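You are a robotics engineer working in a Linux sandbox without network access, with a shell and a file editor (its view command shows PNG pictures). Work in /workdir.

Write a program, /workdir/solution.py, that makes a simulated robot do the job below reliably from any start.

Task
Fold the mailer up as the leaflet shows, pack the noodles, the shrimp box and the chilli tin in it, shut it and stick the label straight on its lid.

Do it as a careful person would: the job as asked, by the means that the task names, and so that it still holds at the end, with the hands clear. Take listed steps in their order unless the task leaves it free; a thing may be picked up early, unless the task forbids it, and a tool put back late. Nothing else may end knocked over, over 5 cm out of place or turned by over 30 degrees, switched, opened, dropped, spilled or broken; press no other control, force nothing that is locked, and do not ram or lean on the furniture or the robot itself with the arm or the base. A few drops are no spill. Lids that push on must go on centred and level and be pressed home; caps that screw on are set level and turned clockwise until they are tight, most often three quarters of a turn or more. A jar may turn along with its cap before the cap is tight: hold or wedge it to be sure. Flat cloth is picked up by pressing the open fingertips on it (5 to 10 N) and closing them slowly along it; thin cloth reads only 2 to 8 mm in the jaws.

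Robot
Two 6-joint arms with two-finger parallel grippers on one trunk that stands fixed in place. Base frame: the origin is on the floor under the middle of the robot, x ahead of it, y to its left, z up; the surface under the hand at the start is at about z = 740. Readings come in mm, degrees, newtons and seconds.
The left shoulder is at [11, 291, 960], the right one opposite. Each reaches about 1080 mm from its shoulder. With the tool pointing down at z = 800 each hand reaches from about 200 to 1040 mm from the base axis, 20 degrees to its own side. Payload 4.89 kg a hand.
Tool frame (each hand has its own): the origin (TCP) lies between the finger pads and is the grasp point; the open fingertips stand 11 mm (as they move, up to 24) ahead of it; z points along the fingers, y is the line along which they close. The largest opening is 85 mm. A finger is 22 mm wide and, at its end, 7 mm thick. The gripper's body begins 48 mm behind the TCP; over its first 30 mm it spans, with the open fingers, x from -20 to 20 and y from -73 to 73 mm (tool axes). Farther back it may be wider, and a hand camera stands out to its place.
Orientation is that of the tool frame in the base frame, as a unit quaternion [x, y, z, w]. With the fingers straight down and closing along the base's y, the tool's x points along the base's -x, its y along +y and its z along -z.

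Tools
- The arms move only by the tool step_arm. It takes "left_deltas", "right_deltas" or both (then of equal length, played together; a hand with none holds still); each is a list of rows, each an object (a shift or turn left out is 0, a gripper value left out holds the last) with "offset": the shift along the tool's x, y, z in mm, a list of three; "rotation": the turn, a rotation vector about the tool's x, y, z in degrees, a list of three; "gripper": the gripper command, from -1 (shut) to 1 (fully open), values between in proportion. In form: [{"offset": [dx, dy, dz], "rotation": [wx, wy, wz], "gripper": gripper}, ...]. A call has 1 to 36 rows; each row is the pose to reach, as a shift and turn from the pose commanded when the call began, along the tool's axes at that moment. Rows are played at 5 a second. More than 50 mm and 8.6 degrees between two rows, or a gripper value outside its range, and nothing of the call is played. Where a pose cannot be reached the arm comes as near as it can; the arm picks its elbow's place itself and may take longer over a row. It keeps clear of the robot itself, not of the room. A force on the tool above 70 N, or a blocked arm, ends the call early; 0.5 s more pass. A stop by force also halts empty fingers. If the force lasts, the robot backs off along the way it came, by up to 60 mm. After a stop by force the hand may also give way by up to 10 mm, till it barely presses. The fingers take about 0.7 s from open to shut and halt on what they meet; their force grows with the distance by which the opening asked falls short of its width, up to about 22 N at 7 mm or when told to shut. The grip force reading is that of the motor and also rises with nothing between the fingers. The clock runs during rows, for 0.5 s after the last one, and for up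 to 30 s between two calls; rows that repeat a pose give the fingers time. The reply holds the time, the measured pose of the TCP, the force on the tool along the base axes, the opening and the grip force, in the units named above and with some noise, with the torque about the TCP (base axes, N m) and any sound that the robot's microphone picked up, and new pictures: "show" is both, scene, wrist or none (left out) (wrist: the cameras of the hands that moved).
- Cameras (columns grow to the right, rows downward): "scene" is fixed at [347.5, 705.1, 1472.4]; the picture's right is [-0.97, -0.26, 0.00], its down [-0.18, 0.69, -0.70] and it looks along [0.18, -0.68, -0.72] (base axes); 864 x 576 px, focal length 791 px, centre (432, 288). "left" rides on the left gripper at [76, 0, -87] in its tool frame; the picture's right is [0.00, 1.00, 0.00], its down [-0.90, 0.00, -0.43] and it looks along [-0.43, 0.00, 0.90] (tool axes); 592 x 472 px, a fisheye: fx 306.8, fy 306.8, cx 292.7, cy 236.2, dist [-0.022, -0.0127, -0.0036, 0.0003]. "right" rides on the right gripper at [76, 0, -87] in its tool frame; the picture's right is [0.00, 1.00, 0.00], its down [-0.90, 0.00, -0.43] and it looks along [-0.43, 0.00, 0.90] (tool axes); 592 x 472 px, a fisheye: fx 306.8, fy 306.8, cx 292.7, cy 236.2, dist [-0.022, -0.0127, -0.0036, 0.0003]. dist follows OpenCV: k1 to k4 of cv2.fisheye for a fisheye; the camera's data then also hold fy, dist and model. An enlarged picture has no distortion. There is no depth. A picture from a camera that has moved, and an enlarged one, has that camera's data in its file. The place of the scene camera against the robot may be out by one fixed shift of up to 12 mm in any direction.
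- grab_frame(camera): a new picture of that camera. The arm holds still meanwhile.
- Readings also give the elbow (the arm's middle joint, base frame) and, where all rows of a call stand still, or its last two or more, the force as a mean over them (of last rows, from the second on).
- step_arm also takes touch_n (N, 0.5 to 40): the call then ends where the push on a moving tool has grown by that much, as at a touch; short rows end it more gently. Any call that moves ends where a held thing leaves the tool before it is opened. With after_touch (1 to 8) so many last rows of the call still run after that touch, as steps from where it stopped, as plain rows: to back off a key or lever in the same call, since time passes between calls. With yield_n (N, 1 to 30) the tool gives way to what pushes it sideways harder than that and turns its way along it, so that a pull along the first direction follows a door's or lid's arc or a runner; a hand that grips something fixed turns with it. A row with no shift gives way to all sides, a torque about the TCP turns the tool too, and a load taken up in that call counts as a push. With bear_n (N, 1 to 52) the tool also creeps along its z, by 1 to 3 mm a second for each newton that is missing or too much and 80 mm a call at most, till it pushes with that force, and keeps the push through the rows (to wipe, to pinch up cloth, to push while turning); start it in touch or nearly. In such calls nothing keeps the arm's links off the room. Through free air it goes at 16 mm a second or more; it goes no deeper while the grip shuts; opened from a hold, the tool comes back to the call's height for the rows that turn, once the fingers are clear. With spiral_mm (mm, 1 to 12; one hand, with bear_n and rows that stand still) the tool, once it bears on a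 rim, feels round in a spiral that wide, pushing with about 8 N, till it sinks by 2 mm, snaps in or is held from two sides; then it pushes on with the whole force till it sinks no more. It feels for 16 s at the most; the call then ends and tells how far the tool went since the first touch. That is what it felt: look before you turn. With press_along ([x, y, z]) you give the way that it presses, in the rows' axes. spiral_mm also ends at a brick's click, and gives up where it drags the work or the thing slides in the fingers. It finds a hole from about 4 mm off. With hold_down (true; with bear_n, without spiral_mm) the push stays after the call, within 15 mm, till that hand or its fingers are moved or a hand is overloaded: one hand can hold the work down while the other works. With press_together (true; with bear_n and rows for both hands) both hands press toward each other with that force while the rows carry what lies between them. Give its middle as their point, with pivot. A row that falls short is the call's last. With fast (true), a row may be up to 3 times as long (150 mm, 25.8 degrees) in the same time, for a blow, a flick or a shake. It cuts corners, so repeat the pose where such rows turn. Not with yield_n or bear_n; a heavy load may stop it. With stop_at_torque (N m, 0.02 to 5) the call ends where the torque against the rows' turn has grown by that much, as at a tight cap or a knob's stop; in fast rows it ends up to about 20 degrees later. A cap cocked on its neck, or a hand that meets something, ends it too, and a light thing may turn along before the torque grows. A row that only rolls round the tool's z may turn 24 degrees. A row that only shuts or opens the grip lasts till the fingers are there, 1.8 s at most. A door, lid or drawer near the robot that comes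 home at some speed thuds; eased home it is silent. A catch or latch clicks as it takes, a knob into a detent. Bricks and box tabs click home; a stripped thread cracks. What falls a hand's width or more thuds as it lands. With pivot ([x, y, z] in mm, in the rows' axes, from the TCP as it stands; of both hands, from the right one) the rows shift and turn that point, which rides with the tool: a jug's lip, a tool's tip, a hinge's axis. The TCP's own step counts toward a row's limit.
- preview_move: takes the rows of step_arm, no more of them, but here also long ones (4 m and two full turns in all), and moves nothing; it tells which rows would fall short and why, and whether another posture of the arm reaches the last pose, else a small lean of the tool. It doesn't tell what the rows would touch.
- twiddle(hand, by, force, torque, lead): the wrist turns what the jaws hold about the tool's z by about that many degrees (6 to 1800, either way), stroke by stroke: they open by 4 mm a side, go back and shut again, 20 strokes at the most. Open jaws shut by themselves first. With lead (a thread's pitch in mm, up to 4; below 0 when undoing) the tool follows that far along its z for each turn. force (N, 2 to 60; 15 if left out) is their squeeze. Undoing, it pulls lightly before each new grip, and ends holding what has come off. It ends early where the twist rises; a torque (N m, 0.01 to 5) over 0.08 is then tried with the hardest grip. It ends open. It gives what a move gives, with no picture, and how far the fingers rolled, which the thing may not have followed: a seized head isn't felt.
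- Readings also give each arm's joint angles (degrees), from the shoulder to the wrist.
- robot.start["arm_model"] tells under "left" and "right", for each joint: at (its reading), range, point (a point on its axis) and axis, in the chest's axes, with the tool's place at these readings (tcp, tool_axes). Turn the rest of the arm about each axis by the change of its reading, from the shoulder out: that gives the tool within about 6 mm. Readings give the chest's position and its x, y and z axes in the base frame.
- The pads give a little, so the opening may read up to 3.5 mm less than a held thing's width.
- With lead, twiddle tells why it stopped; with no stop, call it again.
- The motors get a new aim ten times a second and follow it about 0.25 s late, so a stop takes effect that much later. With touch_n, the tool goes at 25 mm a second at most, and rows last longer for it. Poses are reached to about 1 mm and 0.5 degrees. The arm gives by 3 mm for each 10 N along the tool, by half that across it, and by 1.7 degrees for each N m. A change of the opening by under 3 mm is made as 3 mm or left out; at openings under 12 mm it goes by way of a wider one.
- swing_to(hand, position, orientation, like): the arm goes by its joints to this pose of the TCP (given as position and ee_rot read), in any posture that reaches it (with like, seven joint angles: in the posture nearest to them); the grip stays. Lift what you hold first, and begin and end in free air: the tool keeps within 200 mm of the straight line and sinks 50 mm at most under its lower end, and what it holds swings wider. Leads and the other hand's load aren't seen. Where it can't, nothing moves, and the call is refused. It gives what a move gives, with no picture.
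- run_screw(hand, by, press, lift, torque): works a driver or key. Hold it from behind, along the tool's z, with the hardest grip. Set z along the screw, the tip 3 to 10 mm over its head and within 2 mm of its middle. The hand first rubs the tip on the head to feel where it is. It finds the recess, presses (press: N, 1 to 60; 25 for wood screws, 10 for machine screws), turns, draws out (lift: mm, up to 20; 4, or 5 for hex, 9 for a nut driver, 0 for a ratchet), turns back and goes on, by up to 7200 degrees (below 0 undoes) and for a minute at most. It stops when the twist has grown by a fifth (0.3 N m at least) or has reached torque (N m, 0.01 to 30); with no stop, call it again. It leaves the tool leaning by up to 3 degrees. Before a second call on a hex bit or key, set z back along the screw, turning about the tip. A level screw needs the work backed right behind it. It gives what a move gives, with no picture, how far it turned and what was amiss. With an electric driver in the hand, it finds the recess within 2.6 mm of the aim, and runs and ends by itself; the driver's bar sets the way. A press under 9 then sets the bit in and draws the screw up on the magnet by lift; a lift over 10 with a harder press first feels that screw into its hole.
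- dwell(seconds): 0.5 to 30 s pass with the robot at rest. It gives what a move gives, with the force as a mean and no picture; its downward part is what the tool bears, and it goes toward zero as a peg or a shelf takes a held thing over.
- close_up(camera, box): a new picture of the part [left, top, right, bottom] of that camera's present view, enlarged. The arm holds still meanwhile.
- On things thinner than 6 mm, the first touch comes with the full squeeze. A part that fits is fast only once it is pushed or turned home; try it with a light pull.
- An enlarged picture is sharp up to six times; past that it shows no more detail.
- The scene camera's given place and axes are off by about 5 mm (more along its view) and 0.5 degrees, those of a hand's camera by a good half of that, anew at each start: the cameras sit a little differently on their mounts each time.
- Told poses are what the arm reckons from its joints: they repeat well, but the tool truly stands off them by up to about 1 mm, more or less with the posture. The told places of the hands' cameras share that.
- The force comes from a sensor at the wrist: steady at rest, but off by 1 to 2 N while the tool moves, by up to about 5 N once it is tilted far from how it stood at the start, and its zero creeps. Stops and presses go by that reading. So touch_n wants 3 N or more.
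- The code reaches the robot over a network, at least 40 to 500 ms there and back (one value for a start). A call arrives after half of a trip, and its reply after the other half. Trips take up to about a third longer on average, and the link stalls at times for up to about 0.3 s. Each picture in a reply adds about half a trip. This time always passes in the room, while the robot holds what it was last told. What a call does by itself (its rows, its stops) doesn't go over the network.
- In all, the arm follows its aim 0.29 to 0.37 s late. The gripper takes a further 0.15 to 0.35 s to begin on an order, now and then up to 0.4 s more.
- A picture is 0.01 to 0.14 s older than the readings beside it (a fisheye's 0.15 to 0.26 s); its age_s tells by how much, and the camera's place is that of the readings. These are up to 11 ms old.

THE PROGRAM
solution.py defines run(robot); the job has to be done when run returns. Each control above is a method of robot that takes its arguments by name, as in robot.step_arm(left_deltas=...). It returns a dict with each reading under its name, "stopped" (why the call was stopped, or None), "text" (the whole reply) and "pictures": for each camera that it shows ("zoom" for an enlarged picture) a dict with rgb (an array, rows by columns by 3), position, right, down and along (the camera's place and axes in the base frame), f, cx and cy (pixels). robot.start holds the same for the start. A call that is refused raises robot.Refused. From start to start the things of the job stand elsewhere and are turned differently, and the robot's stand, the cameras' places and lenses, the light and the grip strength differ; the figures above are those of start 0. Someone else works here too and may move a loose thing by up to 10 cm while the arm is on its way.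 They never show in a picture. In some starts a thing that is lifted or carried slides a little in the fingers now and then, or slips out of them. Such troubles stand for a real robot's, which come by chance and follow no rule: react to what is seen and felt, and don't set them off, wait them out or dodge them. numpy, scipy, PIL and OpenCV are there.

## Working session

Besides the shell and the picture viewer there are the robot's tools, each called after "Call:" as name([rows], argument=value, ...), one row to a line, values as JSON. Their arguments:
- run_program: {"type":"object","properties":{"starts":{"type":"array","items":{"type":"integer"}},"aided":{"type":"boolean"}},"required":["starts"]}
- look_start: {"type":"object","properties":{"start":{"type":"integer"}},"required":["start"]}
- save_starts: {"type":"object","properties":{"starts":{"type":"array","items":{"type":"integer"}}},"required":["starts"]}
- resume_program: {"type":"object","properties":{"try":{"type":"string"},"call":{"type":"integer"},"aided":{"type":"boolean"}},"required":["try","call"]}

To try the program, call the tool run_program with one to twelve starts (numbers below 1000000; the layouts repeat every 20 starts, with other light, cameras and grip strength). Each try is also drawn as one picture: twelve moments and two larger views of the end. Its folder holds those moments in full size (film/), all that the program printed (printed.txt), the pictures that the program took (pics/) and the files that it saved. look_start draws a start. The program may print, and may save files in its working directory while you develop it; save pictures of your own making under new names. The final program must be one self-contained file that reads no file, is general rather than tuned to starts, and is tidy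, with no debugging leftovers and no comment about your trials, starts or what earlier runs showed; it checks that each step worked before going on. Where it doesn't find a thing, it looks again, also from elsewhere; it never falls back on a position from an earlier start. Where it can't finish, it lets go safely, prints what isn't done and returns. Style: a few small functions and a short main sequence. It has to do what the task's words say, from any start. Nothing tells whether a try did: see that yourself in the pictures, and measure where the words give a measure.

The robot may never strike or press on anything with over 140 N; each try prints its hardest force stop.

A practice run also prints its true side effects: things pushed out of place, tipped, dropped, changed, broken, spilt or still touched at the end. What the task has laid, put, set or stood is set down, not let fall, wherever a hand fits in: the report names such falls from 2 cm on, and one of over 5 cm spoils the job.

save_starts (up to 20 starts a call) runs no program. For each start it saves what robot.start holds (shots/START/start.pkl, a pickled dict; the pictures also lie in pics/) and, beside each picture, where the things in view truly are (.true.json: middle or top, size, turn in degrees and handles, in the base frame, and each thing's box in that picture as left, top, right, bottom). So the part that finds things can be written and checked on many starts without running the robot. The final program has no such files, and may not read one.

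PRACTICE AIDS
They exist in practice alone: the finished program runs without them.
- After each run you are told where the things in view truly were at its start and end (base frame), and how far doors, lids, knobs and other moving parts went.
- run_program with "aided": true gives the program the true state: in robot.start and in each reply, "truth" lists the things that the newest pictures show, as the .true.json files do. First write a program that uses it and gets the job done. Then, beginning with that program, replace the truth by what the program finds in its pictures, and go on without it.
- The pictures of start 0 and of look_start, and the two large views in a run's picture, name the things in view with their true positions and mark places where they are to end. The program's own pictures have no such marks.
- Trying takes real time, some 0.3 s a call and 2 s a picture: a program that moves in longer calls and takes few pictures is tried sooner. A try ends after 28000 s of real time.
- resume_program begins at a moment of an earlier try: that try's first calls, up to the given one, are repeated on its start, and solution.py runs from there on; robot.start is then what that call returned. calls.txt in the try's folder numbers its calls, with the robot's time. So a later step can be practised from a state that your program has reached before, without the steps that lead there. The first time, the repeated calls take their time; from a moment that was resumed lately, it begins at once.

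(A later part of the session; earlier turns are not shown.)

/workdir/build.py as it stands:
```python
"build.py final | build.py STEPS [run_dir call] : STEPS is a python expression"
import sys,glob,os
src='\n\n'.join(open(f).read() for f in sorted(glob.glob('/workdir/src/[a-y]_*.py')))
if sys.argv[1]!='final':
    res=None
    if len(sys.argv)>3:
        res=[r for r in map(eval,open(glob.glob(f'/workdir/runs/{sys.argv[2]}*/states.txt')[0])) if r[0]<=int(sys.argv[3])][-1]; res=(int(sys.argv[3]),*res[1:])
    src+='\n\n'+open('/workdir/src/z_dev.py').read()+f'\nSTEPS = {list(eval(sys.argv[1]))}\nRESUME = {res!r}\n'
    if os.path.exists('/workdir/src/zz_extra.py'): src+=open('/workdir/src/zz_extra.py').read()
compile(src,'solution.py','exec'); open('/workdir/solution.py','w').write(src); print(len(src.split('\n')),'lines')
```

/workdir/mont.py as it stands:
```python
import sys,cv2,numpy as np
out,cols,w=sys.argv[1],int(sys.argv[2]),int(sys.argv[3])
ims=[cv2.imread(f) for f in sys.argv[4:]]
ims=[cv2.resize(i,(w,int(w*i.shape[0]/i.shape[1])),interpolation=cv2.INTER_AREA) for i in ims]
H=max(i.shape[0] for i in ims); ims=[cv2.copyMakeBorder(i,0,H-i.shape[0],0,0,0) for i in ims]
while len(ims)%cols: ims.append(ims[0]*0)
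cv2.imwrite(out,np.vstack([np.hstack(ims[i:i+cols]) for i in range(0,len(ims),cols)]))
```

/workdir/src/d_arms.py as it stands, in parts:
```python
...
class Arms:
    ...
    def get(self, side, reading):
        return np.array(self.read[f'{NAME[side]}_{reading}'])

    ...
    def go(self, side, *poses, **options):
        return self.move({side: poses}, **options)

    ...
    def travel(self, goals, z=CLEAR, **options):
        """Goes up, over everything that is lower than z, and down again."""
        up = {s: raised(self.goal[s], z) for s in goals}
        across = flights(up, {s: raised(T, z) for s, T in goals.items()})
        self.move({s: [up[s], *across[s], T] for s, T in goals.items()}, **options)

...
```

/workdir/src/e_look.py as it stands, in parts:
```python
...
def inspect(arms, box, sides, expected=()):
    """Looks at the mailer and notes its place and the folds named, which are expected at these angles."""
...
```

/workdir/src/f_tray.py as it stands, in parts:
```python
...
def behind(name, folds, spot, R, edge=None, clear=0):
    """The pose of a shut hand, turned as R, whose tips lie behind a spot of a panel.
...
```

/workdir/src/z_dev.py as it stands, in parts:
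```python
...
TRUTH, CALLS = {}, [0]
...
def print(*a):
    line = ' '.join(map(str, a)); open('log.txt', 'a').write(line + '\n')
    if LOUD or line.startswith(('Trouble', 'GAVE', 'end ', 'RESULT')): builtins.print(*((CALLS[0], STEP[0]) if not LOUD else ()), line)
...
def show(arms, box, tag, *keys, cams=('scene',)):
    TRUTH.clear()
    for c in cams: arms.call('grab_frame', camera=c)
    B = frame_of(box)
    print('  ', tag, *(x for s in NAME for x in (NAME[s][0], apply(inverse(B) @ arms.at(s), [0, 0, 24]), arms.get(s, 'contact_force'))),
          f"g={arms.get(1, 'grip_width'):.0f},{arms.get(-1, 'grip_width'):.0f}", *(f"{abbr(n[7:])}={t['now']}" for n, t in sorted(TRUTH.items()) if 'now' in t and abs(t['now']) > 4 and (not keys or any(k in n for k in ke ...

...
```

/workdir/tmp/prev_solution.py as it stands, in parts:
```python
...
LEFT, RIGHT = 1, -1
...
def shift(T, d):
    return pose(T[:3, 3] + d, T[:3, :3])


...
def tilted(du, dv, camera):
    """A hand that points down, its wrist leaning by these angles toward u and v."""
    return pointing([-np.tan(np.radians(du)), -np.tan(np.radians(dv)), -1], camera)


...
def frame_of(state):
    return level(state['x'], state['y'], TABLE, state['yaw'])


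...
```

View /workdir/runs/073_start21/film.png

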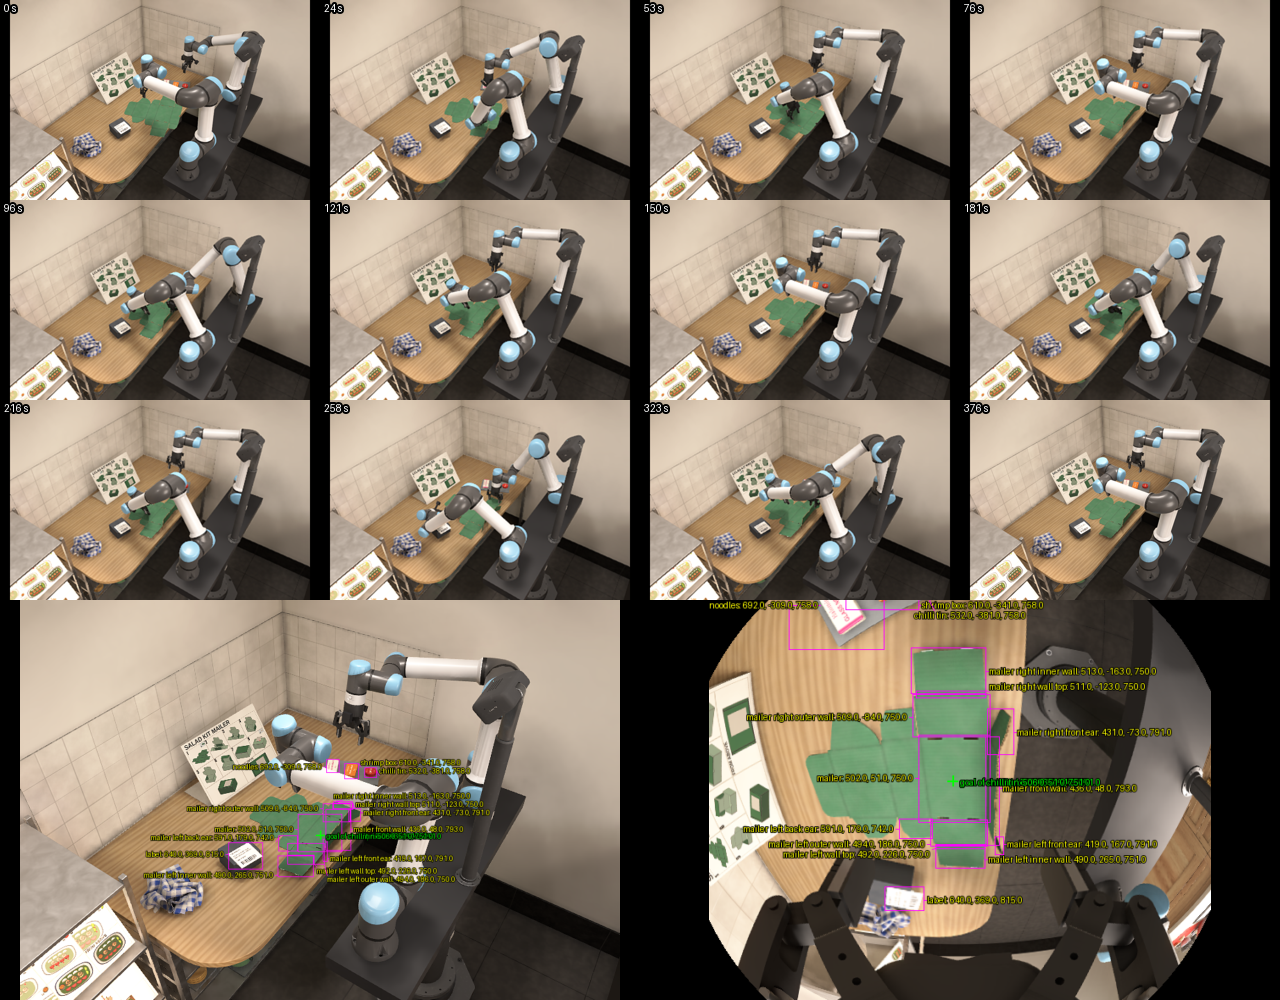

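```bash
cd /workdir && ls runs/073_start21/pics | grep png | tr '\n' ' '; ls runs/073_start21/film; sed -n 70,90p runs/073_start21/calls.txt | cut -c1-260; grep -n -A8 "== fold_back" runs/07[23]_start*/log.txt | grep "BW=" | grep -v LBE | cut -c1-150
```

```text
000_left.png 000_right.png 000_scene.png 002_left.png 003_right.png 006_left.png 007_right.png 011_left.png 012_right.png 022_left.png 023_right.png 026_left.png 027_right.png 031_right.png 044_left.png 045_right.png 048_right.png 067_left.png 068_right.png 071_right.png 090_left.png 091_right.png 093_left.png 098_left.png 110_left.png 111_right.png 114_left.png 115_right.png 117_right.png 134_left.png 135_right.png 138_left.png 142_left.png 153_left.png 154_right.png 157_left.png 158_right.png 160_right.png 177_left.png 178_right.png 180_left.png 184_left.png 195_left.png 196_right.png 00_0s.png
01_24s.png
02_53s.png
03_76s.png
04_96s.png
05_121s.png
06_150s.png
07_181s.png
08_216s.png
09_258s.png
10_323s.png
11_376s.png
70 150.5 s grab_frame
71 150.8 s grab_frame
72 154.8 s step_arm
73 155.0 s grab_frame
74 156.5 s step_arm
75 158.8 s step_arm
76 161.4 s step_arm
77 161.6 s grab_frame
78 169.5 s step_arm
79 170.9 s step_arm
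80 178.2 s step_arm
81 181.2 s step_arm
82 185.9 s dwell
83 189.7 s step_arm
84 193.3 s step_arm
85 201.8 s step_arm
86 202.0 s grab_frame
87 202.3 s grab_frame
88 204.6 s step_arm
89 204.8 s grab_frame
90 205.1 s grab_frame
runs/072_start11/log.txt-14-  see 50 [602.6  79.5   1.6] err [-1.4  0.5 -0.4] mf 0.000/1 0.5s tip=14/? BW=14/? FW=76/76.8
runs/072_start11/log.txt-16-  see 56 [603.3  78.7   1.7] err [ 1.3 -0.3 -0.3] mf 0.000/1 0.2s BW=13/13.1
runs/072_start13/log.txt-16-  see 55 [594.9  -0.1   0.3] err [-3.1 -0.1  0.3] mf 0.000/1 0.5s tip=14/? BW=14/? FW=76/76.5
runs/072_start13/log.txt-18-  see 61 [595.3  -0.6   0.4] err [ 0.3 -0.6  0.4] mf 0.000/1 0.2s BW=14/13.6
runs/072_start17/log.txt-15-  see 53 [438.8  44.9   1.8] err [-0.2 -1.1  0.8] mf 0.000/1 0.5s tip=15/? BW=15/? FW=79/79.1
runs/072_start17/log.txt-17-  see 59 [439.1  44.3   1.8] err [ 2.1 -1.7  0.8] mf 0.000/1 0.2s BW=14/13.8
runs/072_start18/log.txt-16-  see 56 [437.9 103.7   0.3] err [-2.1 -0.3  0.3] mf 0.000/1 0.5s tip=12/? BW=13/? FW=77/77.7
runs/072_start18/log.txt-18-  see 62 [438.3 103.3   0.3] err [ 0.3 -0.7  0.3] mf 0.000/1 0.2s BW=12/12.2
runs/072_start5/log.txt-16-  see 56 [446.5  76.9  -0.5] err [-2.5  1.9 -0.5] mf 0.000/1 0.4s tip=14/? BW=14/? FW=75/74.9
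runs/072_start5/log.txt-18-  see 62 [447.   76.7  -0.4] err [ 0.   1.7 -0.4] mf 0.000/1 0.2s BW=14/13.6
runs/072_start8/log.txt-16-  see 56 [438.4  84.7  -0.3] err [-0.6 -0.3 -0.3] mf 0.000/1 0.5s tip=13/? BW=13/? FW=76/76.4
runs/072_start8/log.txt-18-  see 62 [438.1  84.3  -0.2] err [ 1.1 -0.7 -0.2] mf 0.000/1 0.2s BW=12/12.6
runs/073_start21/log.txt-19-  see 71 [497.1  53.5   3.3] err  mf 0.000/1 0.6s tip=12/? BW=12/? FW=69/?
runs/073_start21/log.txt-21-  see 77 [497.3  53.4   3.4] err  mf 0.000/1 0.2s BW=12/?
runs/073_start22/log.txt-15-  see 53 [446.7  60.8   1.5] err  mf 0.000/1 0.5s tip=15/? BW=15/? FW=76/?
runs/073_start22/log.txt-17-  see 59 [446.9  61.3   1.5] err  mf 0.000/1 0.2s BW=14/?
runs/073_start23/log.txt-18-  see 60 [451.2  -1.4   1.2] err  mf 0.000/1 0.5s tip=15/? BW=15/? FW=75/?
runs/073_start23/log.txt-20-  see 66 [451.6  -1.8   1.3] err  mf 0.000/1 0.2s BW=14/?
runs/073_start24/log.txt-15-  see 53 [438.  94.   1.] err  mf 0.000/1 0.5s tip=12/? BW=12/? FW=78/?
runs/073_start24/log.txt-17-  see 59 [438.3  93.5   1.1] err  mf 0.000/1 0.2s BW=11/?
runs/073_start29/log.txt-15-  see 53 [501.3 -41.9   2.2] err  mf 0.000/1 0.4s tip=14/? BW=14/? FW=76/?
runs/073_start29/log.txt-17-  see 59 [501.3 -41.6   2.2] err  mf 0.000/1 0.2s BW=13/?
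```

```bash
cd /workdir && python mont.py tmp/o.png 2 860 runs/073_start21/film/07_181s.png runs/073_start21/film/09_258s.png runs/073_start21/pics/098_left.png runs/073_start21/pics/110_left.png
```

```text
(no output)
```

View /workdir/tmp/o.png

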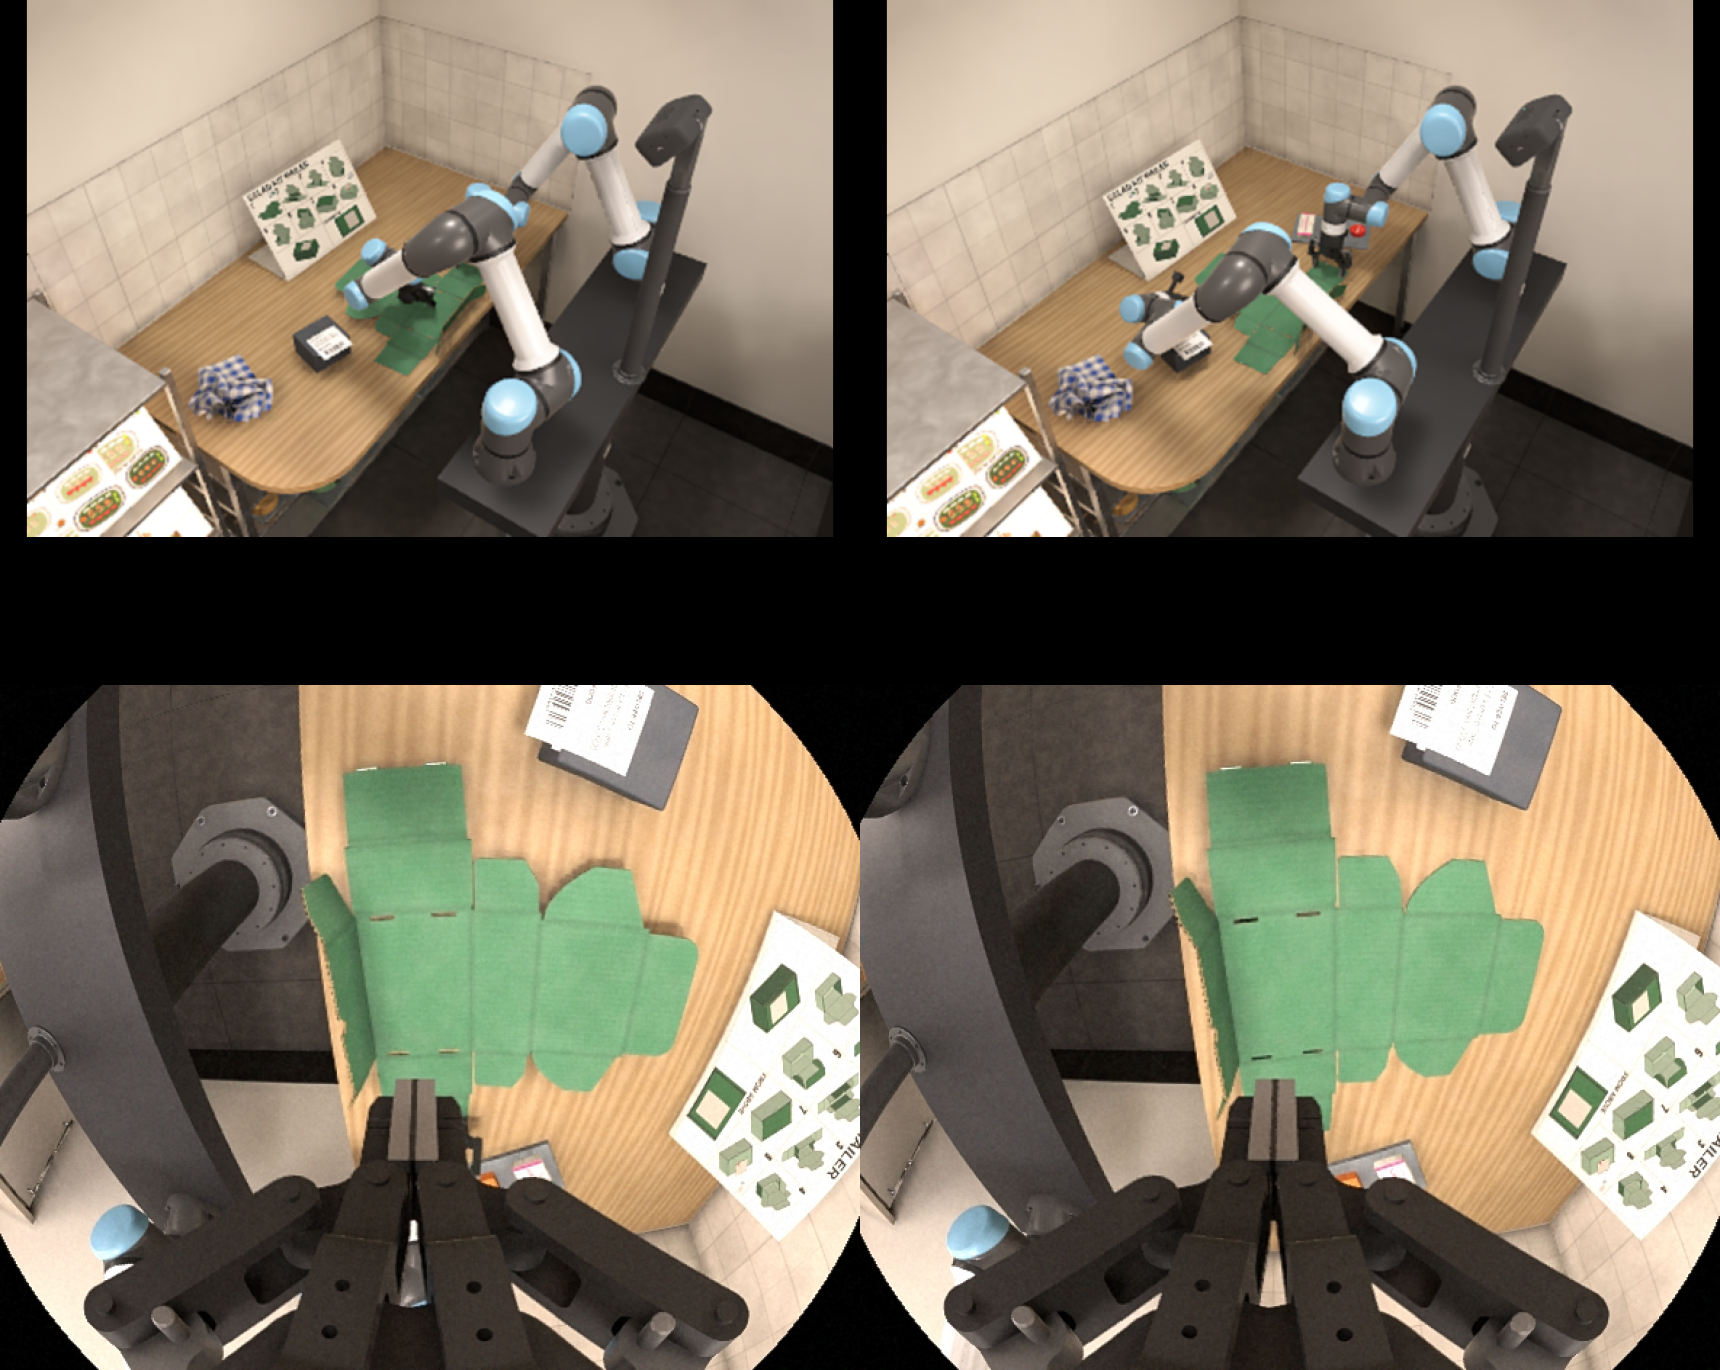

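```bash
cd /workdir && cat runs/073_start21/states.txt | cut -c1-100; cat > src/zz_extra.py <<'E'
LOUD = True
def EXTRA(arms, box):
    global tname
    box.update({'tip': 0, 'back wall': 12, 'front wall': 69, 'x': 497.3, 'y': 53.4, 'yaw': 3.4})
    B = inspect(arms, box, [LEFT], {'back wall': box['back wall']})
    for n in ('mailer', 'mailer back wall', 'mailer lid', 'mailer tuck flap', 'mailer left lid wing'): print(n, TRUTH.get(n))
    B = inspect(arms, box, [LEFT], {'back wall': box['back wall'], 'lid': 0, 'flap': 0})
    box.update({'back wall': 12})
    def pushed(angle, u=117, v=-10, du=26, dv=26):
        return B @ behind('flap', {'back wall': angle}, (u, v), tilted(du, dv, -Y), (u, 83))
    start = (box['back wall'] - 4, 285, 65, 0, 55)
    def sh(t):
        show(arms, box, t, 'lid', 'flap', 'back wall', cams=('scene', 'left'))
        print('     ', [(n[7:], TRUTH[n]['centre'], TRUTH[n].get('now')) for n in ('mailer back wall', 'mailer lid', 'mailer tuck flap') if n in TRUTH])
    arms.travel({LEFT: shift(pushed(*start), 45 * B[:3, 1] + 10 * Z)}, grip=0); sh('a')
    arms.go(LEFT, shift(pushed(*start), 20 * B[:3, 1] + 5 * Z), step=20); sh('b')
    arms.go(LEFT, pushed(*start), step=20); sh('c')
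    arms.go(LEFT, pushed(14, *start[1:]), step=20); sh('d')
    arms.go(LEFT, pushed(25, *start[1:]), step=20); sh('e')
E
python build.py '[]' 073_start21 77
```

```text
(7, 'survey', {'plan': [382.0, -228.0, 289.5190153167271], 'seen': {'label': {'x': 641.8151718560482
(35, 'fold_front', {'plan': [382.0, -228.0, 289.5190153167271], 'seen': {'label': {'x': 641.81517185
1339 lines
```

Call:
resume_program(try="073_start21", call=77, aided=true)

```text
start 21: the program ran to its end; ended at 179 s after 18 calls; force stops 0; side effects: kit box flap is still touched; kit box right inner is still touched; picture: runs/074_start21/film.png
truly, at the start (base frame, mm): mailer middle [505.0, 12.0, 741.0], turned -70.0 degrees; noodles middle [692.0, -309.0, 758.0], turned -64.0 degrees; mailer inside top [509.0, 13.0, 743.0], turned -70.0 degrees; shrimp box middle [610.0, -341.0, 758.0], turned -69.0 degrees; chilli tin middle [532.0, -381.0, 758.0], turned -66.0 degrees; label middle [640.0, 369.0, 815.0], turned -105.0 degrees; goods board middle [612.0, -345.0, 745.0], turned -66.0 degrees; mailer right inner wall middle [580.0, -189.0, 741.0], turned to 0.0 degrees (shut 90.0, open 0.0); mailer right wall top middle [566.0, -152.0, 741.0], turned to 0.0 degrees (shut 90.0, open 0.0); mailer right front ear middle [457.0, -137.0, 741.0], turned to -0.0 degrees (shut 90.0, open 0.0); mailer right outer wall middle [552.0, -115.0, 741.0], turned to 0.0 degrees (shut 90.0, open 0.0); mailer left back ear middle [553.0, 160.0, 741.0], turned to 0.0 degrees (shut 90.0, open 0.0); mailer left outer wall middle [458.0, 138.0, 741.0], turned to 0.0 degrees (shut 90.0, open 0.0); mailer left wall top middle [444.0, 175.0, 741.0], turned to 0.0 degrees (shut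 90.0, open 0.0); mailer left inner wall middle [430.0, 212.0, 741.0], turned to 0.0 degrees (shut 90.0, open 0.0); mailer left lid wing middle [647.0, 187.0, 741.0], turned to 0.0 degrees (shut 90.0, open 0.0)
truly, at the end (base frame, mm): mailer middle [498.0, 52.0, 748.0], turned -87.0 degrees; noodles middle [692.0, -309.0, 758.0], turned -64.0 degrees; mailer inside top [502.0, 53.0, 749.0], turned -87.0 degrees; shrimp box middle [610.0, -341.0, 758.0], turned -69.0 degrees; chilli tin middle [532.0, -381.0, 758.0], turned -66.0 degrees; label middle [640.0, 369.0, 815.0], turned -105.0 degrees; mailer right inner wall middle [510.0, -161.0, 741.0], turned to 1.1 degrees (shut 90.0, open 0.0); mailer right wall top middle [508.0, -122.0, 742.0], turned to 1.2 degrees (shut 90.0, open 0.0); mailer right outer wall middle [506.0, -82.0, 743.0], turned to -0.5 degrees (shut 90.0, open 0.0); mailer left lid wing middle [676.0, 176.0, 800.0], turned to 0.2 degrees (shut 90.0, open 0.0); mailer tuck flap middle [768.0, 66.0, 833.0], turned to 0.3 degrees (shut 90.0, open 0.0); mailer right front ear middle [422.0, -73.0, 775.0], turned to -25.5 degrees (shut 90.0, open 0.0); mailer right back ear middle [599.0, -65.0, 756.0], turned to 0.1 degrees (shut 90.0, open 0.0); mailer lid middle [683.0, 62.0, 796.0], turned to 2.8 degrees (shut 90.0, open 0.0); mailer left back ear middle [585.0, 180.0, 764.0], turned to 0.1 degrees (shut 90.0, open 0.0); goods board middle [612.0, -345.0, 745.0], turned -66.0 degrees
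truly, parts that move: mailer right inner wall turns from 90 (shut) to 0 (open) degrees: 0 at the start, -0.2 to 1.1 on the way, 1.1 at the end; mailer right wall top turns from 90 (shut) to 0 (open) degrees: 0 at the start, -0.3 to 1.2 on the way, 1.2 at the end; mailer right front ear turns from 90 (shut) to 0 (open) degrees: -0 at the start, -57.5 to -0 on the way, -25.5 at the end; mailer right outer wall turns from 90 (shut) to 0 (open) degrees: 0 at the start, -1.3 to 1 on the way, -0.5 at the end; mailer left back ear turns from 90 (shut) to 0 (open) degrees: 0 at the start, 0 to 0.1 on the way, 0.1 at the end; mailer left outer wall turns from 90 (shut) to 0 (open) degrees: 0 at the start, 0 to 1.1 on the way, 0.6 at the end; mailer left wall top turns from 90 (shut) to 0 (open) degrees: 0 at the start, 0 to 0.1 on the way, 0.1 at the end; mailer left inner wall turns from 90 (shut) to 0 (open) degrees: 0 at the start, 0 to 0 on the way, -0 at the end
  see 79 [497.1  53.5   3.4] err [-0.9  0.5  0.4] mf 0.000/1 0.2s BW=12/10.9
mailer {'name': 'mailer', 'centre': [498.0, 53.0, 743.0], 'size': [196.0, 123.0, 3.0], 'yaw': -87.0, 'tilt': 0, 'foot_top_z': [742.0, 745.0]}
mailer back wall {'name': 'mailer back wall', 'centre': [595.0, 58.0, 750.0], 'moves': 'turns', 'axis': [0.06, -1.0, 0.0], 'pivot': [559.0, 56.0, 743.0], 'now': 10.9, 'shut_open': [90.0, 0.0]}
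mailer lid {'name': 'mailer lid', 'centre': [689.0, 64.0, 768.0], 'moves': 'turns', 'axis': [0.06, -1.0, 0.0], 'pivot': [631.0, 60.0, 757.0], 'now': 0.0, 'shut_open': [90.0, 0.0]}
mailer tuck flap None
mailer left lid wing None
  see 80 [497.1  53.6   3.4] err [-0.9  0.6  0.4] mf 0.000/1 0.2s BW=13/10.9 lid=-2/0.0 flap=1/?
   a l [285.9 119.5  21.4] [-1.  -2.2 -0.3] r [  -1.  -213.9   -9.9] [-5.1 -1.1 24.6] g=0,86
      [('lid', [689.0, 64.0, 768.0], 0.0), ('tuck flap', [780.0, 69.0, 786.0], 0.3)]
   b l [285.6  93.7  16.5] [-1.3 -1.8 -0.3] r [  -1.  -213.9   -9.9] [-5.1 -0.9 24.2] g=0,86
      [('lid', [689.0, 64.0, 768.0], 0.0), ('tuck flap', [780.0, 69.0, 786.0], 0.3)]
   c l [286.1  74.   11.2] [-1.3 -2.  -0.1] r [  -1.  -213.8   -9.9] [-5.1 -0.7 24.5] g=0,86
      [('lid', [689.0, 64.0, 768.0], 0.0), ('tuck flap', [780.0, 69.0, 786.0], 0.3)]
   d l [283.7  74.5  34.7] [-1.3 -2.1 -0.8] r [  -1.  -213.8   -9.9] [-4.5 -1.  24.3] g=0,86
      [('lid', [688.0, 64.0, 774.0], 0.0), ('tuck flap', [778.0, 69.0, 795.0], 0.3)]
   e l [273.5  74.3  76.3] [-1.  -2.  -1.1] r [  -0.9 -213.7  -10. ] [-5.  -1.3 24.1] g=0,86
      [('lid', [683.0, 62.0, 796.0], 2.8), ('tuck flap', [768.0, 66.0, 833.0], 0.3)]
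end call 95 t 178.8
```

```bash
cd /workdir && cat > src/zz_extra.py <<'E'
LOUD = True
def EXTRA(arms, box):
    box.update({'tip': 0, 'back wall': 12, 'front wall': 69, 'x': 497.3, 'y': 53.4, 'yaw': 3.4})
    B = frame_of(box)
    def pushed(angle, u=117, v=-10, du=26, dv=26):
        return B @ behind('flap', {'back wall': angle}, (u, v), tilted(du, dv, -Y), (u, 83))
    start = (box['back wall'] - 4, 285, 65, 0, 55)
    def sh(t):
        show(arms, box, t, 'lid', 'flap', 'back wall', 'right', cams=('scene', 'left', 'right'))
        print('     ', [(n[7:], TRUTH[n]['centre'], TRUTH[n].get('now')) for n in ('mailer', 'mailer back wall', 'mailer lid', 'mailer tuck flap', 'mailer right inner wall') if n in TRUTH], arms.get(RIGHT, 'torque'))
    arms.travel({LEFT: shift(pushed(*start), 45 * B[:3, 1] + 10 * Z)}, grip=0); sh('a')
    arms.go(LEFT, pushed(*start), step=20)
    for a in (20, 30, 40, 50, 60):
        arms.go(LEFT, pushed(a - 5, *start[1:]), pushed(a, *start[1:]), step=20); sh(a)
E
python build.py '[]' 073_start21 77
```

```text
1334 lines
```

Call:
resume_program(try="073_start21", call=77, aided=true)

```text
start 21: the program ran to its end; ended at 184 s after 26 calls; force stops 0; side effects: kit box right inner is still touched; picture: runs/075_start21/film.png
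truly, at the start (base frame, mm): mailer middle [505.0, 12.0, 741.0], turned -70.0 degrees; noodles middle [692.0, -309.0, 758.0], turned -64.0 degrees; mailer inside top [509.0, 13.0, 743.0], turned -70.0 degrees; shrimp box middle [610.0, -341.0, 758.0], turned -69.0 degrees; chilli tin middle [532.0, -381.0, 758.0], turned -66.0 degrees; label middle [640.0, 369.0, 815.0], turned -105.0 degrees; goods board middle [612.0, -345.0, 745.0], turned -66.0 degrees; mailer right inner wall middle [580.0, -189.0, 741.0], turned to 0.0 degrees (shut 90.0, open 0.0); mailer right wall top middle [566.0, -152.0, 741.0], turned to 0.0 degrees (shut 90.0, open 0.0); mailer right front ear middle [457.0, -137.0, 741.0], turned to -0.0 degrees (shut 90.0, open 0.0); mailer right outer wall middle [552.0, -115.0, 741.0], turned to 0.0 degrees (shut 90.0, open 0.0); mailer left back ear middle [553.0, 160.0, 741.0], turned to 0.0 degrees (shut 90.0, open 0.0); mailer left outer wall middle [458.0, 138.0, 741.0], turned to 0.0 degrees (shut 90.0, open 0.0); mailer left wall top middle [444.0, 175.0, 741.0], turned to 0.0 degrees (shut 90.0, open 0.0); mailer left inner wall middle [430.0, 212.0, 741.0], turned to 0.0 degrees (shut 90.0, open 0.0); mailer left lid wing middle [647.0, 187.0, 741.0], turned to 0.0 degrees (shut 90.0, open 0.0)
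truly, at the end (base frame, mm): mailer middle [498.0, 53.0, 742.0], turned -87.0 degrees; noodles middle [692.0, -309.0, 758.0], turned -64.0 degrees; mailer inside top [502.0, 53.0, 744.0], turned -87.0 degrees; shrimp box middle [610.0, -341.0, 758.0], turned -69.0 degrees; chilli tin middle [532.0, -381.0, 758.0], turned -66.0 degrees; label middle [640.0, 369.0, 815.0], turned -105.0 degrees; mailer right inner wall middle [510.0, -161.0, 741.0], turned to 0.5 degrees (shut 90.0, open 0.0); mailer right wall top middle [508.0, -122.0, 742.0], turned to 0.2 degrees (shut 90.0, open 0.0); mailer right outer wall middle [506.0, -82.0, 742.0], turned to -0.7 degrees (shut 90.0, open 0.0); mailer right front ear middle [423.0, -72.0, 774.0], turned to -25.3 degrees (shut 90.0, open 0.0); mailer right back ear middle [601.0, -64.0, 747.0], turned to 0.1 degrees (shut 90.0, open 0.0); mailer left lid wing middle [684.0, 178.0, 758.0], turned to 0.1 degrees (shut 90.0, open 0.0); mailer lid middle [691.0, 64.0, 758.0], turned to -1.9 degrees (shut 90.0, open 0.0); goods board middle [612.0, -345.0, 745.0], turned -66.0 degrees; mailer tuck flap middle [783.0, 69.0, 767.0], turned to 0.3 degrees (shut 90.0, open 0.0); mailer left back ear middle [587.0, 181.0, 747.0], turned to -0.2 degrees (shut 90.0, open 0.0)
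truly, parts that move: mailer right inner wall turns from 90 (shut) to 0 (open) degrees: 0 at the start, 0 to 2.2 on the way, 0.5 at the end; mailer right wall top turns from 90 (shut) to 0 (open) degrees: 0 at the start, 0 to 2.3 on the way, 0.2 at the end; mailer right front ear turns from 90 (shut) to 0 (open) degrees: -0 at the start, -25.6 to -0 on the way, -25.3 at the end; mailer right outer wall turns from 90 (shut) to 0 (open) degrees: 0 at the start, -1.3 to 1.1 on the way, -0.7 at the end; mailer left back ear turns from 90 (shut) to 0 (open) degrees: 0 at the start, -0.2 to 0.1 on the way, -0.2 at the end; mailer left outer wall turns from 90 (shut) to 0 (open) degrees: 0 at the start, 0 to 0 on the way, 0 at the end; mailer left wall top turns from 90 (shut) to 0 (open) degrees: 0 at the start, 0 to 0 on the way, 0 at the end; mailer left inner wall turns from 90 (shut) to 0 (open) degrees: 0 at the start, 0 to 0 on the way, 0 at the end
   a l [285.8 118.7  21.2] [-0.9 -2.1 -0.1] r [  -1.2 -213.5   -9.8] [-5.7 -1.3 24.7] g=0,86 RFE=-25.6
      [('', [498.0, 53.0, 743.0], None), ('lid', [689.0, 64.0, 768.0], 0.0), ('tuck flap', [780.0, 69.0, 786.0], 0.3), ('right inner wall', [510.0, -161.0, 741.0], 0.7)] [-0.2  0.1 -0. ]
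   20 l [278.9  74.3  56.9] [-0.5 -1.8 -1.4] r [  -1.2 -213.5   -9.7] [-5.1 -0.9 24.4] g=0,86 RFE=-25.6
      [('', [498.0, 53.0, 744.0], None), ('lid', [685.0, 63.0, 786.0], 1.6), ('tuck flap', [773.0, 68.0, 817.0], 0.3), ('right inner wall', [510.0, -161.0, 741.0], 0.8)] [-0.2  0.1 -0. ]
   30 l [266.1  73.7  94. ] [-1.2 -1.8 -1. ] r [  -1.1 -213.5   -9.8] [-4.7 -0.8 24.5] g=0,86 RFE=-25.5
      [('', [498.0, 52.0, 751.0], None), ('lid', [680.0, 60.0, 807.0], 4.0), ('tuck flap', [762.0, 62.0, 849.0], 0.3), ('right inner wall', [510.0, -161.0, 741.0], 1.5)] [-0.3  0.2 -0. ]
   40 l [247.1  72.8 128.5] [ 0.2 -1.7 -1. ] r [  -1.1 -213.5   -9.8] [-4.5 -1.1 24.1] g=0,86 lid=6.1 RFE=-25.4
      [('', [498.0, 52.0, 757.0], None), ('lid', [672.0, 55.0, 827.0], 6.1), ('tuck flap', [748.0, 54.0, 880.0], 0.3), ('right inner wall', [510.0, -161.0, 741.0], 2.2)] [-0.2  0.2 -0. ]
   50 l [221.8  71.9 158.8] [-1.  -2.2 -0.8] r [  -1.1 -213.6   -9.8] [-4.5 -1.2 24.3] g=0,86 RFE=-25.3
      [('', [498.0, 53.0, 742.0], None), ('lid', [691.0, 64.0, 758.0], -1.9), ('tuck flap', [783.0, 69.0, 767.0], 0.3), ('right inner wall', [510.0, -161.0, 741.0], 0.5)] [-0.2  0.2 -0. ]
   60 l [191.5  69.4 184.5] [-0.7 -2.  -0.5] r [  -1.  -213.5   -9.8] [-4.6 -0.7 24.6] g=0,86 RFE=-25.3
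      [('', [498.0, 53.0, 742.0], None), ('lid', [691.0, 64.0, 758.0], -1.9), ('tuck flap', [783.0, 69.0, 767.0], 0.3), ('right inner wall', [510.0, -161.0, 741.0], 0.5)] [-0.3  0.2  0. ]
end call 103 t 183.2
```

```bash
cd /workdir && for f in runs/07[23]_start*/log.txt; do echo $f $(grep -B3 -m1 "LFE=" $f | grep see | tail -2 | sed -E 's/err.*(FW=[0-9]+).*/\1/; s/err.*//' ); done; ls runs/073_start23/pics | grep png | sed -n 30,62p | tr '\n' ' '; ls runs/073_start27/pics runs/073_start27/film | grep png | tr '\n' ' '; sed -n 25,36p runs/073_start27/calls.txt
```

```text
runs/072_start11/log.txt see 22 [593.5 80. 0.1] see 32 [599.2 79.1 2. ] FW=83
runs/072_start13/log.txt see 27 [588. -0.6 0. ] see 37 [592.7 -0.8 0.6] FW=83
runs/072_start17/log.txt see 25 [394.6 44.7 0.2] see 35 [398.6 43.6 1.2] FW=85
runs/072_start18/log.txt see 28 [393.3 103.7 -0.5] see 38 [397.2 103. 0.1] FW=82
runs/072_start5/log.txt see 28 [441.8 76.8 -0.3] see 38 [445.6 76.4 -0.1] FW=82
runs/072_start8/log.txt see 28 [394.6 85.4 -0.6] see 38 [397.4 84.2 -0.2] FW=83
runs/073_start21/log.txt see 25 [492.2 55.3 0.9] see 35 [499.1 53.1 3.5] FW=83
runs/073_start22/log.txt see 25 [443.8 60.7 1.4] see 35 [446.2 60.7 2.1] FW=83
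runs/073_start23/log.txt see 32 [443.6 0. 1.1] see 42 [448.1 -1.2 1.7] FW=82
runs/073_start24/log.txt see 25 [391.5 95.1 0.4] see 35 [394.8 94. 0.8] FW=82
runs/073_start27/log.txt
runs/073_start29/log.txt see 25 [492.7 -40.2 -0. ] see 35 [498.8 -42.2 2.3] FW=83
151_left.png 152_right.png 154_left.png 160_left.png 198_left.png 199_right.png 201_left.png 209_left.png 210_right.png 213_right.png 217_right.png 218_right.png 221_right.png 231_right.png 233_right.png 243_right.png 252_left.png 253_right.png 257_right.png 261_right.png 262_right.png 264_right.png 266_right.png 268_right.png 270_right.png 273_right.png 279_left.png 280_right.png 283_right.png 287_right.png 288_right.png 291_right.png 293_right.png 00_0s.png 01_8s.png 02_19s.png 03_25s.png 04_32s.png 05_39s.png 06_50s.png 07_58s.png 08_64s.png 09_70s.png 10_85s.png 11_86s.png 000_left.png 000_right.png 000_scene.png 002_left.png 003_right.png 006_left.png 007_right.png 011_left.png 012_right.png 023_left.png 024_right.png 026_left.png 027_right.png 032_right.png 051_left.png 052_right.png 054_left.png 055_right.png 058_left.png 059_right.png 25 44.6 s grab_frame
26 45.9 s step_arm
27 47.9 s step_arm
28 50.5 s step_arm
29 55.4 s step_arm
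30 57.9 s step_arm
31 64.2 s step_arm
32 65.5 s step_arm
33 66.7 s step_arm
34 68.6 s step_arm
35 70.3 s step_arm
36 71.5 s step_arm
```

```bash
cd /workdir && python mont.py tmp/o.png 3 592 runs/073_start23/pics/{231,243,262}_right.png runs/073_start27/film/{06_50s,07_58s,08_64s}.png
```

```text
(no output)
```

View /workdir/tmp/o.png

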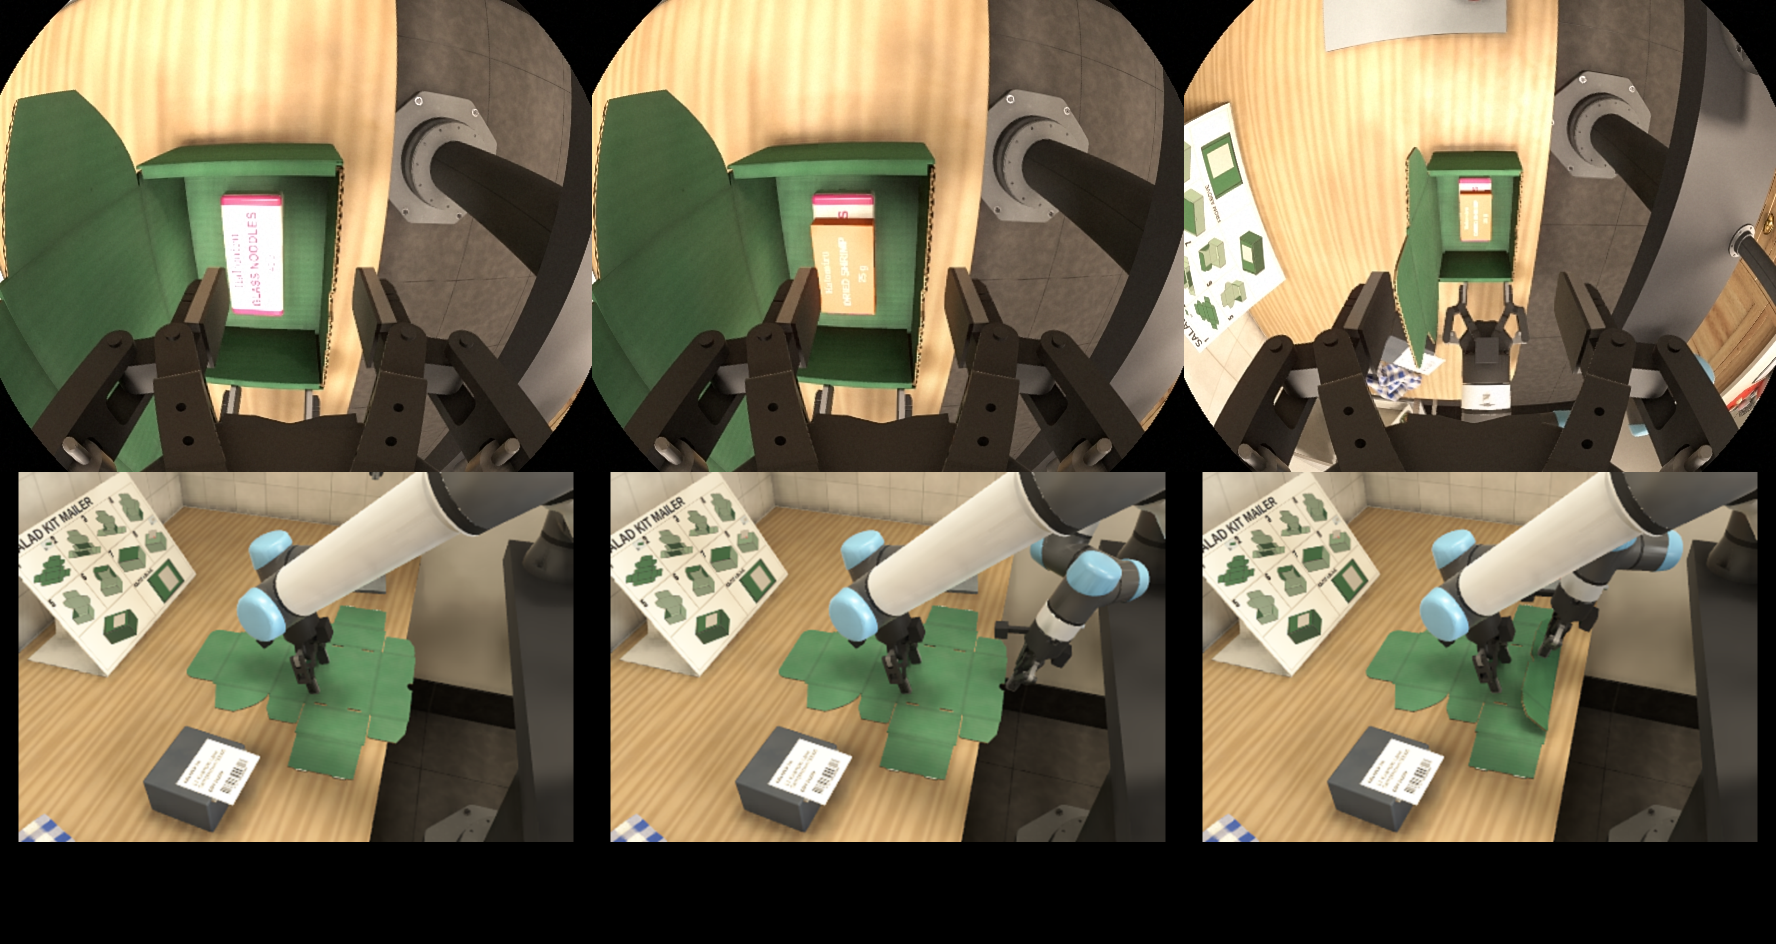

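```bash
cd /workdir && cat > src/zz_extra.py <<'E'
LOUD = True
def EXTRA(arms, box):
    box.update({'x': 492, 'y': 57.4, 'yaw': 1.3})
    def pushed(angle):
        return frame_of(box) @ behind('front wall', {'front wall': angle}, (-118, -30), tilted(-18, 0, X), (-134.5, -30))
    def sh(t):
        show(arms, box, t, 'front', cams=('scene', 'left'))
        print('     ', [(TRUTH[n]['centre'], TRUTH[n].get('yaw')) for n in ('mailer',) if n in TRUTH])
    sh(0)
    A = np.linspace(0, 163, 29)
    for i, j in ((0, 6), (6, 12), (12, 16), (16, 19), (19, 22), (22, 24), (24, 26), (26, 29)):
        arms.go(RIGHT, *map(pushed, A[i:j])); sh(round(A[j - 1]))
E
python build.py '[]' 073_start27 30
```

```text
1332 lines
```

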